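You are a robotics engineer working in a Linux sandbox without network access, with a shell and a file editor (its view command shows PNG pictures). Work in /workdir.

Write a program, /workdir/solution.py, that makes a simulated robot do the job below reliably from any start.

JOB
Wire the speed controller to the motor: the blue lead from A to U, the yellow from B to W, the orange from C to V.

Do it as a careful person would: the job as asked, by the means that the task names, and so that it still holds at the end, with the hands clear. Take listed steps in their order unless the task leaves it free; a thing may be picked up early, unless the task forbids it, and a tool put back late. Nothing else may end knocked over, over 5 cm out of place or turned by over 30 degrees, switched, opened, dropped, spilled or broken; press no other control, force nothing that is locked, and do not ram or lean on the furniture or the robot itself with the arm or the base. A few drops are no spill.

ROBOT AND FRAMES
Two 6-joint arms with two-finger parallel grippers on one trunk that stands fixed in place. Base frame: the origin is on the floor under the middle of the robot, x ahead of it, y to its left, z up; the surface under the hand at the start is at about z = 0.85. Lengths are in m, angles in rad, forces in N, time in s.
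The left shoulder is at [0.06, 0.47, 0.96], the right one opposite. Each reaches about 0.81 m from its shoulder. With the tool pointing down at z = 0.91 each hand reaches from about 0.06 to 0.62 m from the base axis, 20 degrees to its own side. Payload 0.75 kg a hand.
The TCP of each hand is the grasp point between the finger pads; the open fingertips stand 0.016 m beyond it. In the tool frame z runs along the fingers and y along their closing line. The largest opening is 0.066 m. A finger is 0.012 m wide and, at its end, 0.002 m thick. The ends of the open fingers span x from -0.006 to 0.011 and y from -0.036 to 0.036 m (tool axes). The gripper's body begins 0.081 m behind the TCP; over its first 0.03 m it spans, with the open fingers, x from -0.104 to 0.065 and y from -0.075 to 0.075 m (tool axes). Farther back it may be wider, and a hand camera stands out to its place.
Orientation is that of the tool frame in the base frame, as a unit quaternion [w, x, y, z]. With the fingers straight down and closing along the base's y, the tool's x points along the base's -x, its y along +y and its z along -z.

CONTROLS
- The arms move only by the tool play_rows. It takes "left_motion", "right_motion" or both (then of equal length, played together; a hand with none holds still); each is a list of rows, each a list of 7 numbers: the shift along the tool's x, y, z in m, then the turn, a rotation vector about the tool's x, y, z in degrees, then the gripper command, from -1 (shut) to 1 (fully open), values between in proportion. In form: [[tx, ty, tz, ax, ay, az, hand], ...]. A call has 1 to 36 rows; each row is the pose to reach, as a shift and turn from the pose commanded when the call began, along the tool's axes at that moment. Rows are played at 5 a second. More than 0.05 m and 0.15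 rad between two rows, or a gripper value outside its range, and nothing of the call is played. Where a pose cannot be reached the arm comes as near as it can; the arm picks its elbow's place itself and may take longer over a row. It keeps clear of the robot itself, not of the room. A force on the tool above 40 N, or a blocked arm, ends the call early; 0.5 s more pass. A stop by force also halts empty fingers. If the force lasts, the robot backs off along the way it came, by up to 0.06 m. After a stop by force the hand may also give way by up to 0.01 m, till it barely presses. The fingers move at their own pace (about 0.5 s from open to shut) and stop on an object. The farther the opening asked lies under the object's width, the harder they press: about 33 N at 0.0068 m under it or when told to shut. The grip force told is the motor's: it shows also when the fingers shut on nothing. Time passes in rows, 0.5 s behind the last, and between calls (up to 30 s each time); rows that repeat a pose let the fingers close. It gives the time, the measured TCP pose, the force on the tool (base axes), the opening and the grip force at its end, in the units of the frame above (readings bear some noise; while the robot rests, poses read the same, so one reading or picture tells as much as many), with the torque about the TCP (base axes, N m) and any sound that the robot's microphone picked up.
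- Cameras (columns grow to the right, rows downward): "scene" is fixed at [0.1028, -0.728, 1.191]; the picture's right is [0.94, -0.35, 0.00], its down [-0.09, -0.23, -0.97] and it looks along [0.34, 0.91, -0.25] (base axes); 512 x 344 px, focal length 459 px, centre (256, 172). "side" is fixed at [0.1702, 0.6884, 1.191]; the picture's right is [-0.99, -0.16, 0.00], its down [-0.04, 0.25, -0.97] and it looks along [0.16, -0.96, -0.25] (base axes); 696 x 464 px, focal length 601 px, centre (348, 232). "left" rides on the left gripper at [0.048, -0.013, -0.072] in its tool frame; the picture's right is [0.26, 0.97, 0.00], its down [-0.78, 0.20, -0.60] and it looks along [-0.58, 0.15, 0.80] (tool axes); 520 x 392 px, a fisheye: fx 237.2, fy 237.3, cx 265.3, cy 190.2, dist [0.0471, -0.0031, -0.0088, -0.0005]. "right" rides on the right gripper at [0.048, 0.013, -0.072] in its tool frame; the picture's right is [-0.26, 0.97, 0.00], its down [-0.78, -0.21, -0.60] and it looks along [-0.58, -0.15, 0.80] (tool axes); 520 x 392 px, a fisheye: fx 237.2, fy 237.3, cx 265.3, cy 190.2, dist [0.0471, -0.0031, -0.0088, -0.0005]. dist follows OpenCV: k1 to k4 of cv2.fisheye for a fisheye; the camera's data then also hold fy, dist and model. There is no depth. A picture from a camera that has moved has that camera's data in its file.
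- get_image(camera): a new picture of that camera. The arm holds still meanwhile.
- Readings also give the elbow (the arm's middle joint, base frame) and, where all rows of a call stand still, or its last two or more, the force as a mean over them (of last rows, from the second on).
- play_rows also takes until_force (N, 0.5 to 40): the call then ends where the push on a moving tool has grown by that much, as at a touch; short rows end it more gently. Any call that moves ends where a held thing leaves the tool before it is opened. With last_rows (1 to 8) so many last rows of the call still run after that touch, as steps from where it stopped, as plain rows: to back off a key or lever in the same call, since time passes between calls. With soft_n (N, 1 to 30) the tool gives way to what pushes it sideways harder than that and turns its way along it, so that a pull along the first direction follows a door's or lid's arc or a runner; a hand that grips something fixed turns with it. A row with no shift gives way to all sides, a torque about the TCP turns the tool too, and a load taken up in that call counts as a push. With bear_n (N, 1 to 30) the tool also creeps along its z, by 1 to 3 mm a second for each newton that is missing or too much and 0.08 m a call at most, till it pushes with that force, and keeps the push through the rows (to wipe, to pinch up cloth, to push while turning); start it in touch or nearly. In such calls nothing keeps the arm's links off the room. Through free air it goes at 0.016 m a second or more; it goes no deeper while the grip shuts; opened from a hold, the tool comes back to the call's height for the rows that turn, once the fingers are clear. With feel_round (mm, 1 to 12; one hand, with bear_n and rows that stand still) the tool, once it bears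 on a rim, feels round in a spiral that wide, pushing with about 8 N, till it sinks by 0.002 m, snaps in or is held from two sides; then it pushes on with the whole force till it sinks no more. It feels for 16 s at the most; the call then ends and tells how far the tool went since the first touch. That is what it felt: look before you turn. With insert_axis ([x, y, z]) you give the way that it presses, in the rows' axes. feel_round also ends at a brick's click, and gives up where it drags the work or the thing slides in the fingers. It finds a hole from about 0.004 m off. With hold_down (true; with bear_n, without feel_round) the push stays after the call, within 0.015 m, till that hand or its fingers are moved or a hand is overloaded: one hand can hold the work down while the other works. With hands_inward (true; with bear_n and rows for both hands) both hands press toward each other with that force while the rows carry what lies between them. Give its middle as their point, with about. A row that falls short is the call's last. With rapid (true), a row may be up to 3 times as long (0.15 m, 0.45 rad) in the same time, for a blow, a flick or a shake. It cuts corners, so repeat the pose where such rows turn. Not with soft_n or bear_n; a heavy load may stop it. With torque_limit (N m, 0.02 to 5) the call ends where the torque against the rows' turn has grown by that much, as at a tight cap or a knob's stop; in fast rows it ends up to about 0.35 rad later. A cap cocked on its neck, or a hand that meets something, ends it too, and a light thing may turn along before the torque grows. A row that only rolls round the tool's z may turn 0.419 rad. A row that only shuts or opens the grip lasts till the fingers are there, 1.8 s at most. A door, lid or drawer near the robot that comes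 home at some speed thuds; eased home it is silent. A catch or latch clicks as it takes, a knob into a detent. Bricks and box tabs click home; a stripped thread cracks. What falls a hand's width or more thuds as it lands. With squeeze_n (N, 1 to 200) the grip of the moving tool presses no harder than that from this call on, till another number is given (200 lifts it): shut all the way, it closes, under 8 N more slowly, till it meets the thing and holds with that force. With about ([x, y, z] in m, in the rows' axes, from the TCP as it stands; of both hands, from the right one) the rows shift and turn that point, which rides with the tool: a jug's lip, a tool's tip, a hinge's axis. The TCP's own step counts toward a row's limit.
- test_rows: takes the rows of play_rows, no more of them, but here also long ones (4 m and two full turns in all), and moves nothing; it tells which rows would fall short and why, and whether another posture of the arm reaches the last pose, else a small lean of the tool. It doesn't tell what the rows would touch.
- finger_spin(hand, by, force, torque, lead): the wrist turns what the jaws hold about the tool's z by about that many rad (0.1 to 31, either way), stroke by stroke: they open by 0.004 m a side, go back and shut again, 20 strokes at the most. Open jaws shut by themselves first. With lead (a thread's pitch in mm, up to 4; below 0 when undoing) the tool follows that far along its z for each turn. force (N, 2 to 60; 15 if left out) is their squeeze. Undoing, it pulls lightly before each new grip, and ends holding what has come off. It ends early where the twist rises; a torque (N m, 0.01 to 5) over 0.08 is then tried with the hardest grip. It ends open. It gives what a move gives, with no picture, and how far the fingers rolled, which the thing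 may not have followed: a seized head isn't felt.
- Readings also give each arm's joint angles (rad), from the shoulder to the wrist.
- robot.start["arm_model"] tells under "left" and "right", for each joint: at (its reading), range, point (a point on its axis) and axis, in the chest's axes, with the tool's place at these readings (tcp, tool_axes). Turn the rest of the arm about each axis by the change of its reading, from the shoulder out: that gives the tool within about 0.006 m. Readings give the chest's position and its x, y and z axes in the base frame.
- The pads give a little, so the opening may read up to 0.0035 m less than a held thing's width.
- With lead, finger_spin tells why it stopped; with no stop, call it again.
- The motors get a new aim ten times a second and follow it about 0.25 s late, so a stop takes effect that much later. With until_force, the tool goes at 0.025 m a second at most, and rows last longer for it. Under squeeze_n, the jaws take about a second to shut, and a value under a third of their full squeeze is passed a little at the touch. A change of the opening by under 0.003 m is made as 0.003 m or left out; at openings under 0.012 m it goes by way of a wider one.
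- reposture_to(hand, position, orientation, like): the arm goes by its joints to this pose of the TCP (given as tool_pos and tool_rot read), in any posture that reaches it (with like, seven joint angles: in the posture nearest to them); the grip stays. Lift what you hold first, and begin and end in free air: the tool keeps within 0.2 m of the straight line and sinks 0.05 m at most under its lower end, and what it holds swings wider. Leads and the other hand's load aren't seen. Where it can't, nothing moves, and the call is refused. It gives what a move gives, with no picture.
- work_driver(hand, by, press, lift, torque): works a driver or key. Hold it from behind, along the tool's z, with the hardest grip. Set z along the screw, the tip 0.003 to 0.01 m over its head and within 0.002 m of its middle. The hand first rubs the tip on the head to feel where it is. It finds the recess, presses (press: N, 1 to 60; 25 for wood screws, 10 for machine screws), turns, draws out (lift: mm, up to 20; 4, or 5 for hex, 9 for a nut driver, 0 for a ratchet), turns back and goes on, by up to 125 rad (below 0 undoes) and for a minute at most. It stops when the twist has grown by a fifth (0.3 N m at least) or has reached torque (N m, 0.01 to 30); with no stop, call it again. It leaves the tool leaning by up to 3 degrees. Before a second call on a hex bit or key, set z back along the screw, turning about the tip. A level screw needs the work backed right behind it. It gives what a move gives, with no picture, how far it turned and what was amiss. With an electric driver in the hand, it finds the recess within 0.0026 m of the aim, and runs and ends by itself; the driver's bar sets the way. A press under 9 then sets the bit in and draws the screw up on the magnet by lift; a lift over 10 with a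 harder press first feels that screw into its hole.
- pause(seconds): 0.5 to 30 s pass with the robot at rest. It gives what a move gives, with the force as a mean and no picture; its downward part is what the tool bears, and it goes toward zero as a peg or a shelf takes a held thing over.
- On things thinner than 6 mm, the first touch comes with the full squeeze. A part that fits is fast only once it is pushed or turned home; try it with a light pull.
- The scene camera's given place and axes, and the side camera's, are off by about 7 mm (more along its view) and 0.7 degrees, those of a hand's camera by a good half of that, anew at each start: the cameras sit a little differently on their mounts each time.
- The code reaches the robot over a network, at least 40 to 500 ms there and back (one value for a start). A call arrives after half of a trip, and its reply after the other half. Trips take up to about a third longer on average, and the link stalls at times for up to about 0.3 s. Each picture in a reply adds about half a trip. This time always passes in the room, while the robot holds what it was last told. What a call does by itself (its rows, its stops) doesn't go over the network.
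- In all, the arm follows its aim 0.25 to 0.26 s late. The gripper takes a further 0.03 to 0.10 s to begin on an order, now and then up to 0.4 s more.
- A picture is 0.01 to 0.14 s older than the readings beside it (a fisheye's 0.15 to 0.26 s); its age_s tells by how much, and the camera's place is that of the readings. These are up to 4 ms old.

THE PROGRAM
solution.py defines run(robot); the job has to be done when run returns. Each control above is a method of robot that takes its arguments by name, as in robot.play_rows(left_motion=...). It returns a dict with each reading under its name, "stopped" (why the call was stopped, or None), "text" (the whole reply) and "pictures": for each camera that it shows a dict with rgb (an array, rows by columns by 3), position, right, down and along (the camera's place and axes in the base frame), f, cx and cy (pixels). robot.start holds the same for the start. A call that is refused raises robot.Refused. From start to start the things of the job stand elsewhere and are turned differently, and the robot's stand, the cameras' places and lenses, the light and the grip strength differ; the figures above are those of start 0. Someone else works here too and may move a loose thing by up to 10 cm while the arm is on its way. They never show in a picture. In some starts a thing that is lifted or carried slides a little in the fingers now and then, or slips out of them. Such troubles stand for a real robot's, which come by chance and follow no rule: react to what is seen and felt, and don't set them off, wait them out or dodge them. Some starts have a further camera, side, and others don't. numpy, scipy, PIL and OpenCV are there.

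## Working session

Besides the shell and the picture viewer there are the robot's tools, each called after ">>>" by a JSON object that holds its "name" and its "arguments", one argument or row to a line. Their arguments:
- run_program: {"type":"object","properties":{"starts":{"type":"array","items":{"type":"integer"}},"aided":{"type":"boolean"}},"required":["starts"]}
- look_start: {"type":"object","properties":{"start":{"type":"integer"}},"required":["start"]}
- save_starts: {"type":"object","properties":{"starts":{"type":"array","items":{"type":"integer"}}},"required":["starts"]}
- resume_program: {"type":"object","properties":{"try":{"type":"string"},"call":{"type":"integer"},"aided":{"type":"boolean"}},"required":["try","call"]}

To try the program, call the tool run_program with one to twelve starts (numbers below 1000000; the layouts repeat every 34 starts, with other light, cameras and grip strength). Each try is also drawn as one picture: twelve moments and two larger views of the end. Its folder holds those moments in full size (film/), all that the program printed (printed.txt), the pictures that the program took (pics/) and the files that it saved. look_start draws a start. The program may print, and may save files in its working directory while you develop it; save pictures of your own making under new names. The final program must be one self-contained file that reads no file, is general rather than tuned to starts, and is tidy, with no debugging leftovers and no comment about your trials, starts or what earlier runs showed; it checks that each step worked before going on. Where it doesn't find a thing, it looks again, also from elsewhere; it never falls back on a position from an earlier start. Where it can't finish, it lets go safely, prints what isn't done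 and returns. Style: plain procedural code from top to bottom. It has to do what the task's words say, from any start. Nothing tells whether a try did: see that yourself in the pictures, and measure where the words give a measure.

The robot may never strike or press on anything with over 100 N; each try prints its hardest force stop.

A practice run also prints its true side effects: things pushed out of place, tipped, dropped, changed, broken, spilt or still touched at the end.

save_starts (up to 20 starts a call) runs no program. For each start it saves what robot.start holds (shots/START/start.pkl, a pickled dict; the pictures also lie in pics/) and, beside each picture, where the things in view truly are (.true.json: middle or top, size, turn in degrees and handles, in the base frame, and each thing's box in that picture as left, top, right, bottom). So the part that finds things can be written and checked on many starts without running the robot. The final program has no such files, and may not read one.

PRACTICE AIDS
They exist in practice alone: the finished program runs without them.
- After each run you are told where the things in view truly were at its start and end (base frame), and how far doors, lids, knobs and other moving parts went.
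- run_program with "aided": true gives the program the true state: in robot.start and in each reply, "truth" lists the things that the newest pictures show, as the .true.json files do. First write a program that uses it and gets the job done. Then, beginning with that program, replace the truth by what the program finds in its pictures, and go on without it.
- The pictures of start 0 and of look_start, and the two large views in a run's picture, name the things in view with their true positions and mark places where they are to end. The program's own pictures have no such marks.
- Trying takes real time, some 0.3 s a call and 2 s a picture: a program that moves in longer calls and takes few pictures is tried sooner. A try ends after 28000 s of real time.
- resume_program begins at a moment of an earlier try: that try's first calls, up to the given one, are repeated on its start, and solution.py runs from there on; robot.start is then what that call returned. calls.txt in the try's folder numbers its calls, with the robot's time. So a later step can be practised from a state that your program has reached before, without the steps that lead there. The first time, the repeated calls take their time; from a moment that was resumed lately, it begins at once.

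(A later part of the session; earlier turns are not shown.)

```bash
cd /workdir && cat src/f_looking.py src/g_planning.py
```

```text
# ------------------------------------------------------------------ looking

WALL_TINT, BRISK = np.array([1.04, 1, 0.92]), 0.043


def take_picture(cell, arm):
    view = prepare(cell["robot"].get_image(camera=arm["hand"])["pictures"][arm["hand"]], arm["gains"])
    view["opening"], view["eye"] = arm["opening"], tool_pose(cell, arm) @ arm["mount"]
    view["hidden"] = hand_mask(view, arm["mount"], arm["opening"])
    return view


def calibrate_camera(cell, arm):
    """Shows the fingers against the wall, to learn the camera's seat on the hand and its colour cast."""
    for across, tilt in ((0.2, 1.15), (0.3, 1.05), (0.15, 1.25)):
        reposture(cell, arm, frame((0.38, arm["side"] * across, BENCH + 0.28), hand_axes(0, tilt, 0)))
        views = []
        for opening in (0.014, FULL_OPENING):
            set_opening(cell, arm, opening)
            views.append(unmasked(take_picture(cell, arm)))
        mount, agreement = fit_mount(views, arm["mount"])
        if agreement > 0.75:
            wall = np.median(views[-1]["colour"][230:320, 225:295].reshape(-1, 3), 0)
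            arm["mount"], arm["gains"] = mount, np.clip(wall[1] / wall * WALL_TINT, 0.75, 1.35)
            return True
    return False


def seen_stand(cell, arm, state):
    return inverse(tool_pose(cell, arm, state=state) @ arm["mount"]) @ stand_pose(cell, state)


def register(cell, arm, view):
    """Fits the stand in this view and, if it is there, updates the filter; tells whether it was."""
    state, covariance = cell["state"], cell["covariance"]
    guess = seen_stand(cell, arm, state)
    H = slopes(lambda s: offset(guess, seen_stand(cell, arm, s)), state)
    prior = H @ covariance @ H.T + variances([1e-4] * 6)
    start = np.zeros(6)
    if np.sqrt(np.trace(prior[:3, :3])) > 0.008:
        start, _ = search(lambda x, smooth: stand_scores(view, guess @ frames(x), smooth), prior, (4000, 2000, 1500, 1000, 800))
    x, posterior, agreeing, possible = fit_stand(view, guess, 2 * prior, start, cell["plugged"])
    view["share"], view["possible"] = agreeing / max(possible, 1), possible
    if agreeing < max(20 if start.any() else 8, 0.55 * possible):
        return False
    gain = covariance @ H.T @ np.linalg.inv(prior)
    for _ in range(3):
        state = state + gain @ (x - offset(guess, seen_stand(cell, arm, state)))
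    kept = prior @ np.linalg.inv(prior + posterior) @ posterior
    cell["state"], cell["covariance"] = state, covariance - gain @ (prior - kept) @ gain.T
    view["eye"] = tool_pose(cell, arm) @ arm["mount"]
    return True


def look(cell, arm):
    """A picture from this hand, with the camera's true pose as far as the stand in it tells."""
    view = take_picture(cell, arm)
    view["registered"] = register(cell, arm, view)
    return view


def unsettle_stand(cell, shift, angle):
    cell["covariance"][:3, :3] += variances(shift, shift, angle)


def search_stand(cell, arm, view):
    """Looks for the stand all over the bench in this view."""
    grid = np.meshgrid(np.arange(0.25, 0.68, 0.008), np.arange(-0.3, 0.36, 0.008), np.arange(-0.6, 0.61, 0.1))
    grid = np.stack(grid, -1).reshape(-1, 3)
    poses = frames(np.insert(grid, [2, 2, 2], [BENCH, 0, 0], 1))
    scores = np.hstack([stand_scores(view, inverse(view["eye"]) @ part, 3) for part in np.array_split(poses, 12)])
    cell["state"][:3] = grid[scores.argmax()]
    cell["covariance"][:3], cell["covariance"][:, :3] = 0, 0
    unsettle_stand(cell, 0.02, 0.08)
    return scores.max() > 0.2 and register(cell, arm, view)


def rise(cell, arm, height):
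    """Takes the tool straight up to this height over the bench, if it is lower."""
    tool = tool_pose(cell, arm)
    if tool[2, 3] < BENCH + height - 0.01:
        move(cell, arm, within_reach(cell, arm, shifted(tool, (BENCH + height - tool[2, 3]) * Z)), free=False)


def stand_aside(cell, arm):
    rest = frame((0.31, arm["side"] * 0.33, BENCH + 0.22), hand_axes(0, 0.1, 0))
    if np.linalg.norm(tool_pose(cell, arm)[:3, 3] - rest[:3, 3]) > 0.03:
        rise(cell, arm, 0.13)
        move(cell, arm, rest, pace=BRISK)


def look_from(cell, arm, pose):
    """A look from this pose with the fingers wide open."""
    rise(cell, arm, 0.11)
    arm["asked"] = FULL_OPENING
    move(cell, arm, within_reach(cell, arm, pose), pace=BRISK)
    return look(cell, arm)


def close_view(cell, arm):
    return stand_pose(cell) @ frame((-0.06, arm["side"] * 0.06, 0.12), hand_axes(0, 0.42, -arm["side"] * 0.3))


def find_stand(cell):
    """Searches for the stand from several places and confirms it from close by."""
    for ahead, across in ((0.34, 0.05), (0.42, 0.1), (0.27, 0.0)):
        for arm in cell["arms"]:
            kept = cell["state"].copy(), cell["covariance"].copy()
            stand_aside(cell, other_arm(cell, arm))
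            rise(cell, arm, 0.13)
            arm["asked"] = FULL_OPENING
            move(cell, arm, frame((ahead, arm["side"] * across, BENCH + 0.23), hand_axes(0, 0.25, -arm["side"] * 0.25)), pace=BRISK)
            view = take_picture(cell, arm)
            if search_stand(cell, arm, view) and look_from(cell, arm, close_view(cell, arm))["registered"]:
                return True
            cell["state"], cell["covariance"] = kept
    return False


def new_cell(robot):
    arms = [new_arm(robot.start, "left", 3), new_arm(robot.start, "right", 21)]
    covariance = np.zeros((39, 39))
    covariance[3:21, 3:21], covariance[21:, 21:] = ARM_ERRORS, ARM_ERRORS
    return {"robot": robot, "arms": arms, "state": np.zeros(39), "covariance": covariance, "plugged": {}, "heard": ""}


# ------------------------------------------------------------------ choosing grips and places

GRIP_BEHIND, PICK_OPENING = 0.014, 0.026
STAND_MIDDLE, STAND_HALF = np.array([0.031, 0, 0.03]), np.array([0.033, 0.155, 0.037])
TILTS = (0.26, 0.44)

# Where no cord may lie when a plug is taken, in its frame: under the fingers, and across its body and pin.
FINGER_ROOM = np.array([(x, side * y, -0.003) for x in np.arange(-0.021, -0.006, 0.003)
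                        for y in (0.0115, 0.0145) for side in (-1, 1)])
PLUG_ROOM = np.array([(x, 0, 0.004) for x in np.arange(-0.021, 0.015, 0.003)])


def level(pose):
    return frame(pose[:3, 3], turn(heading(pose) * Z))


def inserter(cell, name):
    return cell["arms"][name in "UVW"]


def grip_on(tilt, roll=0.0):
    """The tool in the frame of a lying plug, with the fingertips down on the bench."""
    depth = (TIP_BACK[0] * np.sin(tilt) + TIP_BACK[2] * np.cos(tilt) - 0.006) / np.cos(tilt)
    return frame(-GRIP_BEHIND * X, hand_axes(0, tilt, roll)) @ frame(-depth * Z)


def in_socket(cell, name, gap):
    """A plug's pose in line with a socket, with its shoulder this far from the face."""
    return stand_pose(cell) @ frame(SOCKETS[name] - gap * X)


def at_socket(cell, name, gap, held, roll):
    return in_socket(cell, name, gap) @ frame(rotation=turn(roll * X)) @ inverse(held)


def on_top(cell, spot, height):
    """The tool pose with the shut fingertips this high over a spot (y, yaw, tilt, roll) on the stand."""
    return stand_pose(cell) @ frame((0.011, spot[0], TOP + height), hand_axes(*spot[1:])) @ frame(-TIP_BACK)


def room_at_stand(cell, tool, spheres=HAND_SPHERES):
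    centres = carry(inverse(stand_pose(cell)) @ tool, spheres[:, :3])
    return (np.linalg.norm(np.maximum(np.abs(centres - STAND_MIDDLE) - STAND_HALF, 0), axis=1) - spheres[:, 3]).min()


def reaches(cell, arm, tool, margin):
    """Whether the arm reaches this pose and the one from which it comes down on it."""
    return all(joints_for(cell, arm, shifted(tool, height * Z), margin=margin) is not None for height in (0.065, 0))


def choose_grip(cell, arm, plug, tilts):
    """The (tilt, roll) at which this arm can take a lying plug, or None."""
    for roll, tilt in product((0, 0.17, -0.17, 0.33, -0.33), tilts):
        tool = level(plug) @ grip_on(tilt, roll)
        if room_at_stand(cell, tool) > 0.002 and reaches(cell, arm, tool, 0.7):
            return tilt, roll
    return None


def plan_insertion(cell, name):
    """The grip's tilt, the roll at the socket and the spot where the other hand holds the stand, or None."""
    arm = inserter(cell, name)
    helper, side = other_arm(cell, arm), arm["side"]
    beside = any(0 < side * (SOCKETS[other][1] - SOCKETS[name][1]) < 0.04 for other in cell["plugged"])
    pushes, holds = [], []
    for tilt, roll in product(TILTS, (0.1, 0.22, 0.35) if beside else (0.1, 0.22, 0.35, 0.5)):
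        tools = [shifted(at_socket(cell, name, gap, inverse(grip_on(tilt)), -side * roll), height * Z)
                 for gap, height in ((0, 0), (0.04, 0.025))]
        joints = [joints_for(cell, arm, tool) for tool in tools]
        if all(q is not None for q in joints):
            spheres = [np.concatenate(part) for part in zip(*[hand_spheres(cell, arm, q) for q in joints])]
            pushes.append((0.06 * (tilt - TILTS[0]) + 0.015 * roll, tilt, -side * roll, spheres))
    for y, yaw, tilt, roll in product((0.04, -0.04, -0.085), (0, 0.45, 0.87, 1.3), (0.26, 0.44, 0.6), (0, 0.26, 0.5)):
        spot = (side * y, side * yaw, tilt, side * roll)
        joints = [joints_for(cell, helper, on_top(cell, spot, height)) for height in (0, 0.05)]
        if all(q is not None for q in joints) and room_at_stand(cell, on_top(cell, spot, 0), HAND_SPHERES[3:]) > 0.008:
            holds.append((0.15 * (0.04 - y) + 0.01 * (tilt + roll), spot, hand_spheres(cell, helper, joints[0])))
    plans = [(push_cost + hold_cost - min(gap, 0.025), (tilt, roll, spot))
             for (push_cost, tilt, roll, pushing), (hold_cost, spot, holding) in product(pushes, holds)
             for gap in [gap_between(pushing, holding)] if gap > 0.008]
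    return min(plans)[1] if plans else None


def crowding(views, colours, poses, points):
    """How surely a lead of these colours lies at the points, for each pose; a view that shows them free decides."""
    least = np.ones((len(poses), len(points)))
    for view in views:
        clear = 1 - np.maximum.reduce([view[colour] for colour in colours])
        least = np.minimum(least, 1 - patch_values(view, clear, inverse(view["eye"]) @ poses, points))
    return least


def is_free(views, colour, plug):
    """Whether the fingers can take this plug without catching a cord."""
    others, nearest = [other for other in LEADS if other != colour], min(views, key=lambda view: apart(view["eye"], plug))
    own = patch_values(nearest, nearest[colour], inverse(nearest["eye"]) @ plug[None], FINGER_ROOM)
    return max(own.max(), crowding(views, others, plug[None], np.vstack([FINGER_ROOM, PLUG_ROOM])).max()) < 0.45


def choose_place(cell, views, colour, name, plug, partner, arm, grip):
    """A free place where arm can lay a plug for the socket's own hand, within the cord's span of its partner."""
    grid = np.meshgrid(np.arange(-0.155, -0.06, 0.01), np.arange(-0.22, 0.22, 0.01), np.arange(-0.6, 0.61, 0.3))
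    grid = np.stack(grid, -1).reshape(-1, 3)
    poses, taker = stand_pose(cell) @ frames(np.insert(grid, [2, 2, 2], [RADIUS, 0, 0], 1)), inserter(cell, name)
    around = np.array([(x, y, 0) for x in np.arange(-0.03, 0.022, 0.003) for y in np.arange(-0.03, 0.031, 0.003)])
    weights = np.exp(-(around[:, 1] / 0.02) ** 2)
    cost = 8 * crowding(views, [other for other in LEADS if other != colour], poses, around) @ weights / weights.sum()
    cost += 0.03 * np.abs(grid[:, 2]) + 0.3 * np.linalg.norm(poses[:, :2, 3] - plug[:2, 3], axis=1)
    other_name = LEADS[colour].replace(name, "")
    cost += 10 * np.maximum(0.04 - taker["side"] * (grid[:, 1] - SOCKETS[other_name][1]), 0)
    if partner is not None:
        too_far = np.maximum(np.linalg.norm(poses[:, :2, 3] - partner[:2, 3], axis=1) - SPAN, 0)
        cost += too_far * (20 if other_name in cell["plugged"] else 2)
    for margin in (1.6, 1.0):
        for k in np.argsort(cost + 10 * (taker["side"] * poses[:, 1, 3] < -0.15))[:500]:
            taking = poses[k] @ grip_on(TILTS[0], -0.17 * taker["side"])
            if reaches(cell, arm, poses[k] @ grip_on(*grip), 0.7) and reaches(cell, taker, taking, margin):
                return poses[k]
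    return None
```

```bash
cd /workdir && cat src/h_handling.py src/i_wiring.py; cat rec.py dev_solution.py tr.sh ed.py build.py
```

```text
# ------------------------------------------------------------------ handling

# A held plug may slide along itself and pitch about the pads, but hardly move otherwise.
PIVOT = np.eye(6) + GRIP_BEHIND * np.block([[np.zeros((3, 3)), np.cross(X, np.eye(3)).T * -1], [np.zeros((3, 6))]])
HELD = PIVOT @ variances(0.004, 0.0004, 0.00015, 1e-4, 0.015, 0.006) @ PIVOT.T
SEATED = variances(0.004, 0.0005, 0.0005, 1e-4, 0.04, 0.04)
SWEEP_HEIGHTS = (0, 0.0022, -0.0022, 0, 0.004, -0.004)
FORCES, HOLDING = (9, 13, 17, 21, 25, 28), np.array([-6, 0, -26])


def refind_plug(view, colour, guess, spread):
    """A lying plug's pose near where it is thought to be, or None."""
    score = lambda x, smooth: plug_scores(view, colour, guess @ frames(x))
    x, best = search(score, variances(spread, spread, 1e-4, 1e-4, 1e-4, 20 * spread), (1500, 500, 300))
    pose, share = fit_plug(view, colour, shifted(nudged(guess, x), (BENCH + RADIUS - guess[2, 3]) * Z / 2), LYING)
    return pose if best > 0.5 and share > 0.33 else None


def see_held(cell, arm, colour, view):
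    """Updates the held plug's pose in the tool frame from this view; tells whether it is held well."""
    tool = tool_pose(cell, arm)
    pose, share = fit_plug(view, colour, tool @ arm["taken"], HELD, offset(arm["taken"], arm["held"]))
    arm["held"] = inverse(tool) @ pose
    return share > 0.33 and 0.0085 < arm["opening"] < 0.0135


def tip_height(cell, arm):
    """How high the lower fingertip is over the bench."""
    return min(carry(tool_pose(cell, arm), finger_points(TIP_BACK, side, arm["opening"]))[2] for side in (-1, 1)) - BENCH


def close_on(cell, arm, plug):
    """Shuts the fingers, which centre the plug and turn it into line, and keeps its pose in the tool frame."""
    set_opening(cell, arm, 0)
    held = inverse(tool_pose(cell, arm)) @ plug
    along, middle = unit(held[:3, 0] * (1, 0, 1)), carry(held, -GRIP_BEHIND * X)
    middle -= held[:3, 1] * middle[1] / held[1, 1]
    arm["taken"] = arm["held"] = frame(middle + GRIP_BEHIND * along, np.array([along, Y, np.cross(along, Y)]).T)


def pick(cell, arm, colour, plug, grip):
    """Takes a lying plug by its body and lifts it; tells whether it is held."""
    grasp = lambda height: shifted(level(plug) @ grip_on(*grip), height * Z)
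    stand_aside(cell, other_arm(cell, arm))
    arm["asked"] = PICK_OPENING
    for height, spread in ((0.065, 0.012), (0.016, 0.004)):
        plug = refind_plug(look(cell, arm), colour, plug, spread) if move(cell, arm, grasp(height)) else None
        if plug is None:
            return False
    for _ in range(4):
        move(cell, arm, grasp(0.008), grasp(min(0, BENCH + RADIUS - plug[2, 3]) - 0.004), pace=0.008, free=False)
        view = look(cell, arm)
        plug = refind_plug(view, colour, plug, 0.003)
        if plug is None:
            return False
        ray = carry(plug, -GRIP_BEHIND * X) - view["eye"][:3, 3]
        plug = shifted(plug, ray / ray[2] * (BENCH + tip_height(cell, arm) + RADIUS - carry(plug, -GRIP_BEHIND * X)[2]))
        miss = offset(level(plug), tool_pose(cell, arm) @ inverse(grip_on(*grip)))
        if abs(miss[0]) < 0.0025 and abs(miss[1]) < 0.004 and abs(miss[5]) < 0.12:
            close_on(cell, arm, plug)
            move(cell, arm, shifted(tool_pose(cell, arm), 0.05 * Z), pace=0.015)
            return see_held(cell, arm, colour, look(cell, arm))
        move(cell, arm, shifted(tool_pose(cell, arm), 0.008 * Z), pace=0.008, free=False)
    return False


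def carry_to(cell, arm, goal):
    """Carries the held plug to a tool pose, round the stand's end if it was lying beside it."""
    stand, tool = stand_pose(cell), tool_pose(cell, arm)
    too_far_in = carry(inverse(stand) @ tool @ arm["held"], PIN * X)[0] + 0.02
    return move(cell, arm, *[shifted(tool, -(too_far_in + 0.02) * stand[:3, 0])] * int(too_far_in > 0.01), goal, pace=0.02)


def let_go(cell, arm, opening=0.021):
    set_opening(cell, arm, opening)
    tool = tool_pose(cell, arm)
    move(cell, arm, shifted(tool, 0.025 * Z - 0.025 * tool[:3, 2]), pace=0.015, free=False)


def put_down(cell, arm):
    """Ends a try that went wrong: whatever the fingers still hold is set on the bench before they open."""
    if arm["asked"] == 0 and arm["opening"] > 0.002:
        stand, tool = stand_pose(cell), tool_pose(cell, arm)
        x, y, _ = carry(inverse(stand), tool[:3, 3])
        tool = shifted(tool, -max(0, x + 0.06) * (abs(y) < 0.19) * stand[:3, 0])
        move(cell, arm, tool, shifted(tool, (0.002 - tip_height(cell, arm)) * Z), pace=0.01, free=False)
    let_go(cell, arm)


def lay(cell, arm, place, grip):
    tool = place @ grip_on(*grip)
    if carry_to(cell, arm, shifted(tool, 0.04 * Z)) and move(cell, arm, shifted(tool, -0.001 * Z), pace=0.01, free=False):
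        let_go(cell, arm)
    else:
        put_down(cell, arm)


def press_stand(cell, helper, spot):
    """Holds the stand down with the other hand's fingertips; tells whether they bear on it."""
    helper["asked"] = 0
    if np.linalg.norm(tool_pose(cell, helper)[:3, 3] - on_top(cell, spot, 0)[:3, 3]) > 0.03:
        back = -0.07 * on_top(cell, spot, 0)[:3, 2]
        if not move(cell, helper, shifted(on_top(cell, spot, 0.04), back), pace=BRISK) or not move(cell, helper, on_top(cell, spot, 0.025)):
            return False
        look(cell, helper)
    move(cell, helper, on_top(cell, spot, 0.012), on_top(cell, spot, -0.003), pace=0.01, free=False)
    lean(cell, helper, stand_pose(cell)[:3, :3] @ HOLDING)
    unsettle_stand(cell, 0.0005, 0.004)
    return helper["load"][2] > 15


def release_stand(cell, helper, spot):
    if np.linalg.norm(tool_pose(cell, helper)[:3, 3] - on_top(cell, spot, 0)[:3, 3]) < 0.05:
        if helper["load"][2] > 10:
            lean(cell, helper, np.zeros(3))
        tool = tool_pose(cell, helper)
        move(cell, helper, shifted(tool, 0.04 * Z - 0.05 * tool[:3, 2]), free=False)


def watch(cell, arm, colour):
    """Looks at the stand, which may have been shifted a little, and at the held plug; tells whether it is held well."""
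    view = look(cell, arm)
    if not view["registered"] and view["possible"] > 40:
        covariance = cell["covariance"].copy()
        unsettle_stand(cell, 0.006, 0.03)
        if not register(cell, arm, view):
            cell["covariance"] = covariance
    return see_held(cell, arm, colour, view)


def pin_offset(cell, arm, name):
    """Where the held pin's tip is from the socket's mouth, in the stand's axes."""
    return carry(inverse(in_socket(cell, name, 0)) @ tool_pose(cell, arm) @ arm["held"], PIN * X)


def enter(cell, arm, colour, name, roll, height):
    """Draws the pin's tip across the socket with a light push, so that it drops in.

    Tells whether it did, or None if the plug or the stand were lost."""
    def goal(depth, aside):
        return shifted(at_socket(cell, name, PIN - depth, arm["held"], roll), stand_pose(cell)[:3, :3] @ (0, -arm["side"] * aside, height))
    if not move(cell, arm, goal(-0.013, -0.004), goal(-0.004, -0.004), pace=0.008) or not watch(cell, arm, colour):
        return None
    glide(cell, arm, 4 * stand_pose(cell)[:3, 0], [goal(0, aside) for aside in np.linspace(-0.0045, 0.0055, 14)])
    if not watch(cell, arm, colour):
        return None
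    tip = pin_offset(cell, arm, name)
    if -arm["side"] * tip[1] - 2 * tip[0] < 0.002:
        return True
    # The tip bears on the face, which tells how far from the camera the plug truly is.
    ray = carry(arm["held"], PIN * X) - arm["mount"][:3, 3]
    fix = -0.7 * np.clip(tip[0], -0.005, 0.005) * ray / (ray @ arm["held"][:3, 0])
    arm["taken"], arm["held"] = shifted(arm["taken"], fix), shifted(arm["held"], fix)
    back_off(cell, arm, 0.008)
    return False


def back_off(cell, arm, distance):
    lean(cell, arm, np.zeros(3))
    move(cell, arm, shifted(tool_pose(cell, arm), -distance * stand_pose(cell)[:3, 0]), pace=0.008, free=False)


def push_home(cell, arm, name, roll):
    """Rocks the plug about its pin, so that it can't jam, and pushes ever harder; tells whether it snapped in."""
    helper, angles = other_arm(cell, arm), np.linspace(0, 2 * np.pi, 15)
    holding = tool_pose(cell, helper)
    rocking = [frame(rotation=turn((0, 0.055 * np.sin(angle), 0.02 * np.sin(2 * angle)))) for angle in angles]
    for force in FORCES:
        if "snap" in cell["heard"] or apart(holding, tool_pose(cell, helper)) > 0.008:
            break
        axes = (stand_pose(cell) @ frame(rotation=turn(roll * X)))[:3, :3]
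        pivot = arm["held"] @ frame(0.011 * X)
        centre = frame((tool_pose(cell, arm) @ pivot)[:3, 3], axes)
        if not glide(cell, arm, force * axes[:, 0], [centre @ rock @ inverse(pivot) for rock in rocking]):
            break
    lean(cell, arm, 2 * stand_pose(cell)[:3, 0])
    unsettle_stand(cell, 0.002, 0.015)
    return "snap" in cell["heard"]


def insert(cell, arm, colour, name, roll, spot):
    """Takes the held plug to its socket and seats it; tells whether that worked. The hands end empty."""
    helper, seated = other_arm(cell, arm), False
    if carry_to(cell, arm, shifted(at_socket(cell, name, 0.045, arm["held"], roll), 0.03 * Z)) and watch(cell, arm, colour):
        move(cell, arm, at_socket(cell, name, 0.036, arm["held"], roll), pace=0.015)
        pushes = 0
        for height in SWEEP_HEIGHTS if press_stand(cell, helper, spot) else ():
            cell["heard"] = ""
            entered = enter(cell, arm, colour, name, roll, height)
            seated = entered and push_home(cell, arm, name, roll) or "snap" in cell["heard"]
            pushes += bool(entered)
            if seated or entered is None or pushes == 2:
                break
            if entered:
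                back_off(cell, arm, 0.02)
                watch(cell, arm, colour)
    if seated:
        let_go(cell, arm)
    else:
        put_down(cell, arm)
    release_stand(cell, helper, spot)
    return seated


# ------------------------------------------------------------------ wiring

def survey_view(cell, arm):
    return stand_pose(cell) @ frame((-0.095, arm["side"] * 0.115, 0.25), hand_axes(0, 0, -arm["side"] * 0.17))


def survey(cell):
    """Both hands look down on the bench before the stand; gives their views, or None if the stand isn't found."""
    for _ in range(2):
        unsettle_stand(cell, 0.001, 0.005)
        arms = sorted(cell["arms"], key=lambda arm: arm["side"] * (tool_pose(cell, arm)[1, 3] - stand_pose(cell)[1, 3]))
        views = [look_from(cell, arm, survey_view(cell, arm)) for arm in arms]
        if all(view["registered"] for view in views):
            return views
        if not find_stand(cell):
            break
    return None


def loose_plugs(cell, views, colour):
    """The lead's plugs that lie on the bench, from left to right."""
    found, to_stand = [], inverse(stand_pose(cell))
    for view in views:
        pixel = lambda pose: project(view, carry(inverse(view["eye"]) @ pose, -BODY / 2 * X))
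        seated = [pixel(in_socket(cell, name, 0)) for name in cell["plugged"]]
        for plug, quality in lying_plugs(view, colour):
            x, y, _ = carry(to_stand, plug[:3, 3])
            on_bench = -0.28 < x < (0.005 if abs(y) < 0.15 else 0.18) and -0.36 < y < 0.45
            if on_bench and all(np.linalg.norm(pixel(plug) - other) > 8 for other in seated):
                found.append((quality, plug))
    plugs = []
    for _, plug in sorted(found, key=lambda item: -item[0]):
        if all(np.linalg.norm(carry(plug, -BODY / 2 * X) - carry(other, -BODY / 2 * X)) > 0.011 for other in plugs):
            plugs.append(plug)
    count = sum(name not in cell["plugged"] for name in LEADS[colour])
    return sorted(plugs[:count], key=lambda plug: -(to_stand @ plug)[1, 3])


def relay(cell, views, colour, name, plug, partner):
    """Lays a plug where the hand that serves its socket can take it; tells whether either hand could try."""
    for arm in (other_arm(cell, inserter(cell, name)), inserter(cell, name)):
        grip = choose_grip(cell, arm, plug, TILTS + (0.05,))
        place = grip and choose_place(cell, views, colour, name, plug, partner, arm, grip)
        if place is not None:
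            if pick(cell, arm, colour, plug, grip):
                lay(cell, arm, place, grip)
            else:
                put_down(cell, arm)
            return True
    return False


def plug_in(cell, colour, name, plug, plan, grip):
    arm = inserter(cell, name)
    if not pick(cell, arm, colour, plug, grip):
        put_down(cell, arm)
    elif insert(cell, arm, colour, name, *plan[1:]):
        cell["plugged"][name] = colour


def upset(cell, name, partner):
    """How far a plug that goes to this socket would drag its loose partner along or pass it by."""
    socket = in_socket(cell, name, 0.02)
    passing = 0.02 + inserter(cell, name)["side"] * (inverse(socket) @ partner)[1, 3]
    return max(apart(socket, partner) - SPAN, 3 * passing)


def next_step(cell, views, colour):
    """Does the next thing that this lead needs; tells whether there was anything that could be tried."""
    names, plugs = [name for name in LEADS[colour] if name not in cell["plugged"]], loose_plugs(cell, views, colour)
    if len(plugs) == 1:
        names = [min(names, key=lambda name: apart(in_socket(cell, name, 0), plugs[0]))]
    ends = {name: in_socket(cell, name, 0) for name in cell["plugged"]} | dict(zip(names, plugs))
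    ready, misplaced, covered = [], [], []
    for name, plug in zip(names, plugs):
        plan, partner = plan_insertion(cell, name), ends.get(LEADS[colour].replace(name, ""))
        grip = plan and choose_grip(cell, inserter(cell, name), plug, plan[:1])
        if False:
            covered.append((name, plug, partner))
        elif grip:
            ready.append((upset(cell, name, partner) if len(plugs) == 2 else 0, name, plug, plan, grip))
        elif plan:
            misplaced.append((name, plug, partner))
    if len(ready) == 2 and min(ready)[0] > 0.03:
        name = max(names, key=lambda name: apart(in_socket(cell, name, 0), ends[name]))
        misplaced.append((name, ends[name], ends[LEADS[colour].replace(name, "")]))
    if any(relay(cell, views, colour, *end) for end in misplaced):
        return True
    if ready:
        plug_in(cell, colour, *min(ready)[1:])
        return True
    return False


def wire(cell, colour):
    for _ in range(6):
        if all(name in cell["plugged"] for name in LEADS[colour]):
            return
        views = survey(cell)
        if views is None or not next_step(cell, views, colour):
            return


def run(robot):
    cell = new_cell(robot)
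    if all(calibrate_camera(cell, arm) for arm in cell["arms"]) and find_stand(cell):
        for arm in cell["arms"]:
            stand_aside(cell, other_arm(cell, arm))
            look_from(cell, arm, close_view(cell, arm))
        for colour in LEADS:
            wire(cell, colour)
    for arm in cell["arms"]:
        stand_aside(cell, arm)
    missing = [f"{colour} in {name}" for colour, names in LEADS.items() for name in names if name not in cell["plugged"]]
    print("Not done: " + ", ".join(missing) if missing else "All three leads are plugged in.")
"""dev harness: records calls, looks and notes"""
import pickle,time,traceback,sys,numpy as np
import sol
np.set_printoptions(linewidth=220,precision=1,suppress=True)
D=dict(calls=[],looks=[],notes=[],npic=0,cells=[])
LIMIT=700
OUT=open('trace.txt','w')
class Rec:
    def __init__(s,robot): s.r=robot; s.start=robot.start; s.Refused=robot.Refused; D['start']={k:v for k,v in robot.start.items()}
    def __getattr__(s,n):
        f=getattr(s.r,n)
        def g(**k):
            if D.get('time',0)>LIMIT: raise TimeoutError()
            r=f(**k); keep={a:b for a,b in r.items() if a!='pictures'}
            if n=='get_image': D['npic']+=1; D['truth']=r.get('truth')
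            elif 'time' in r: D['time']=r['time']
            D['calls'].append((n,k,keep))
            if 'feel_round' in k: say('      feel',k['bear_n'],[v for a,v in r.items() if 'first touch' in a],[v for a,v in r.items() if 'mean force' in a],r.get('heard'),(r.get('stopped') or 'NOT STOPPED')[28:90])
            elif r.get('stopped') or r.get('heard') not in (None,'snap') or 'out of reach' in r.get('text',''): say('   !!',n,r.get('stopped'),r.get('heard'),[l for l in r['text'].split('\n') if 'reach' in l or 'short' in l][:2])
            return r
        return g
def say(*a): print(f"[{len(D['calls'])} p{D['npic']-1} {D.get('time',0):.0f}s]",*a,file=OUT,flush=True)
def wrap(name,after=None,before=None):
    if not hasattr(sol,name): return
    f=getattr(sol,name)
    def g(*a,**k):
        if before: before(*a,**k)
        r=f(*a,**k)
        if after: after(r,*a,**k)
        return r
    setattr(sol,name,g)
C={}
def rel(p):
    if p is None: return None
    T=sol.inverse(sol.stand_pose(C['cell']))@p
    return f"({T[0,3]*1000:.0f},{T[1,3]*1000:.0f},{T[2,3]*1000:.0f} {np.degrees(sol.heading(T)):.0f}d)"
def on_look(v,cell,arm,*a,**k):
    C['cell']=cell
    D['looks'].append(dict(pic=D['npic']-1,call=len(D['calls']),hand=arm['hand'],eye=v['eye'].copy(),stand=sol.stand_pose(cell),reg=v['registered'],share=v.get('share'),possible=v.get('possible'),
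        mount=arm['mount'].copy(),gains=arm['gains'].copy(),opening=arm['opening'],q=arm['q'].copy(),state=cell['state'].copy(),cov=cell['covariance'].copy(),truth=D.get('truth'),plugged=dict(cell['plugged']),fits=[],by=sys._getframe(2).f_code.co_name))
    v['index']=len(D['looks'])-1
def on_register(r,cell,arm,v):
    if not r and v['possible']>25: say('      not registered',arm['hand'],round(float(v['share']),2),v['possible'])
def on_fit(r,v,colour,*a,**k):
    C['share']=r[1]
    if 'index' in v: D['looks'][v['index']]['fits'].append((colour,r[0],r[1]))
def on_play(r,cell,arm,aims):
    C['cell']=cell
    D['notes'].append(dict(call=len(D['calls']),hand=arm['hand'],q=arm['q'].copy(),aim=arm['aim'].copy(),lags=arm['lags'].copy(),tool=sol.tool_pose(cell,arm),stopped=r))
def keep_cell(cell,views,colour):
    import copy
    D['cells'].append((len(D['calls']),colour,[v.get('index') for v in views],copy.deepcopy({k:v for k,v in cell.items() if k!='robot'})))
def fmt(g): return None if g is None else tuple(round(float(v),2) if np.isscalar(v) else fmt(v) for v in g)
wrap('look',on_look); wrap('fit_plug',on_fit); wrap('play',on_play); wrap('register',on_register)
wrap('next_step',lambda r,*a: r or say('NOTHING TO TRY'),keep_cell)
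wrap('calibrate_camera',lambda r,c,a: say('camera',a['hand'],r,a['gains']*100))
wrap('find_stand',lambda r,c: say('find_stand',r,c['state'][:3]*1000))
wrap('loose_plugs',lambda r,c,v,col: say('SURVEY',col,*map(rel,r),'stand',c['state'][:3]*1000))
wrap('is_free',lambda r,v,col,p: r or say('  covered',rel(p)))
wrap('plan_insertion',lambda r,c,n: r or say('  no plan',n))
wrap('pick',lambda r,c,a,col,p,g: say('    picked',r,sol.offset(sol.inverse(sol.grip_on(*g)),a['held'])*1000 if r else '',a['opening']),lambda c,a,col,p,g: say('  pick',a['hand'],rel(p),fmt(g)))
wrap('refind_plug',lambda r,v,col,g,s: r is not None or say('      refind failed',s,round(float(C['share']),2)))
wrap('see_held',lambda r,c,a,col,v: r or say('      not held',round(float(C['share']),2),a['opening']))
wrap('lay',None,lambda c,a,p,g: say('  lay',rel(p)))
wrap('insert',lambda r,*a: say('    seated',r),lambda c,a,col,n,roll,spot: say('  insert',n,round(roll,2),fmt(spot)))
wrap('press_stand',lambda r,c,a,s: say('      press',r,a['load'][:3],sol.carry(sol.inverse(sol.stand_pose(c))@sol.tool_pose(c,a),sol.TIP_BACK)*1000))
def true_tip(c,a,n):
    L=D['looks'][-1]
    if not L['truth'] or not L['fits']: return ''
    col=L['fits'][-1][0]; st=truth('motor test stand'); t=truth(col+' plug',(sol.tool_pose(c,a)@a['held'])[:3,3])
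    if not st or not t: return ''
    S=sol.frame(np.array(st['centre'])*[1,1,0]+[0,0,0.85],sol.turn(np.radians(st['yaw']+90)*sol.Z))@sol.frame(-0.032*sol.X)
    ax=sol.turn(np.radians(t['yaw']+90)*sol.Z)@sol.turn(-np.radians(t['tilt']-90)*sol.Y)@sol.X
    return (sol.carry(sol.inverse(S),np.array(t['centre'])+0.0243*ax)-sol.SOCKETS[n])*1000
wrap('pin_offset',lambda r,c,a,n: say('      tip',r*1000,true_tip(c,a,n),'sh %.2f'%C['share'],D['looks'][-1]['possible'],a['load'][:3]))
def on_push(r,c,a,*x):
    k=C['k0']; N=[n for n in D['notes'] if n['call']>k]; t0=C['t0']; S=sol.stand_pose(c)[:3,:3]
    say('      push',r,*[f"{((n['tool'][:3,3]-t0)@S*1000)[0]:.1f}F{'%d,%d,%d'%tuple(np.round(np.array(D['calls'][n['call']-1][2][a['hand']+'_force'])@S))}" for n in N],'helper',(sol.tool_pose(c,sol.other_arm(c,a))[:3,3]-C['h0'])@S*1000)
def pre_push(c,a,*x): C['h0']=sol.tool_pose(c,sol.other_arm(c,a))[:3,3]; C['k0']=len(D['calls']); C['t0']=sol.tool_pose(c,a)[:3,3]
wrap('push_home',on_push,pre_push)
wrap('move',lambda r,c,a,*g,**k: r or say('      move failed',a['hand'],rel(g[-1]),sys._getframe(2).f_code.co_name))
wrap('draw_out',lambda r,*a: say('  draw_out',r))
wrap('seat_gap',lambda r,c,v,col,n: say('    gap',n,None if r is None else round(r*1000,1)))
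def truth(name,near=None):
    t=[t for t in D.get('truth') or [] if t['name']==name]
    if not t: return None
    return min(t,key=lambda t:0 if near is None else np.linalg.norm(np.array(t['centre'])-near))
def main(robot,f):
    t=time.time(); c=time.process_time()
    try: f(Rec(robot))
    except Exception: traceback.print_exc(file=OUT); print('CRASH')
    say('real',round(time.time()-t),'cpu',round(time.process_time()-c))
    pickle.dump(D,open('log.pkl','wb')); OUT.close()
import sys
sys.path.insert(0,'/workdir')
import rec, sol
def run(robot): rec.main(robot,sol.run)
#!/bin/bash
# tr.sh RUNPREFIX [pattern to drop]
for d in runs/$1*; do echo; echo "== $d"; grep -vE "camera|find_stand|\^\^|${2:-zzzz}" $d/trace.txt | sed -E 's/^\[[0-9]+ (p[0-9]+) [0-9]+s\] *(SURVEY)/\n\1 \2/; s/^\[[^]]*\] */; /; s/ +/ /g; s/\[ /[/g; s/ \]/]/g' | cut -c1-${3:-200} | tr -d '\n' | sed -E 's/(p[0-9]+ SURVEY)/\n\1/g'; done; echo
def sub(f,a,b,count=1):
    p='/workdir/src/'+f+'.py'; s=open(p).read()
    assert a in s,(f,a)
    open(p,'w').write(s.replace(a,b) if count==0 else s.replace(a,b,count))
def fun(f,name,new):
    """replace top-level function name by new text ('' deletes)"""
    import re
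    p='/workdir/src/'+f+'.py'; s=open(p).read()
    a=s.index('def '+name+'('); m=re.search(r'\n\n\n(?=\S)',s[a:]); b=a+m.end() if m else len(s)
    open(p,'w').write(s[:a]+(new.strip('\n')+'\n\n\n' if new.strip() else '')+s[b:])
import glob
src=''.join(open(f).read() for f in sorted(glob.glob('/workdir/src/*.py')))
open('/workdir/sol.py','w').write(src.rstrip()+'\n')
```

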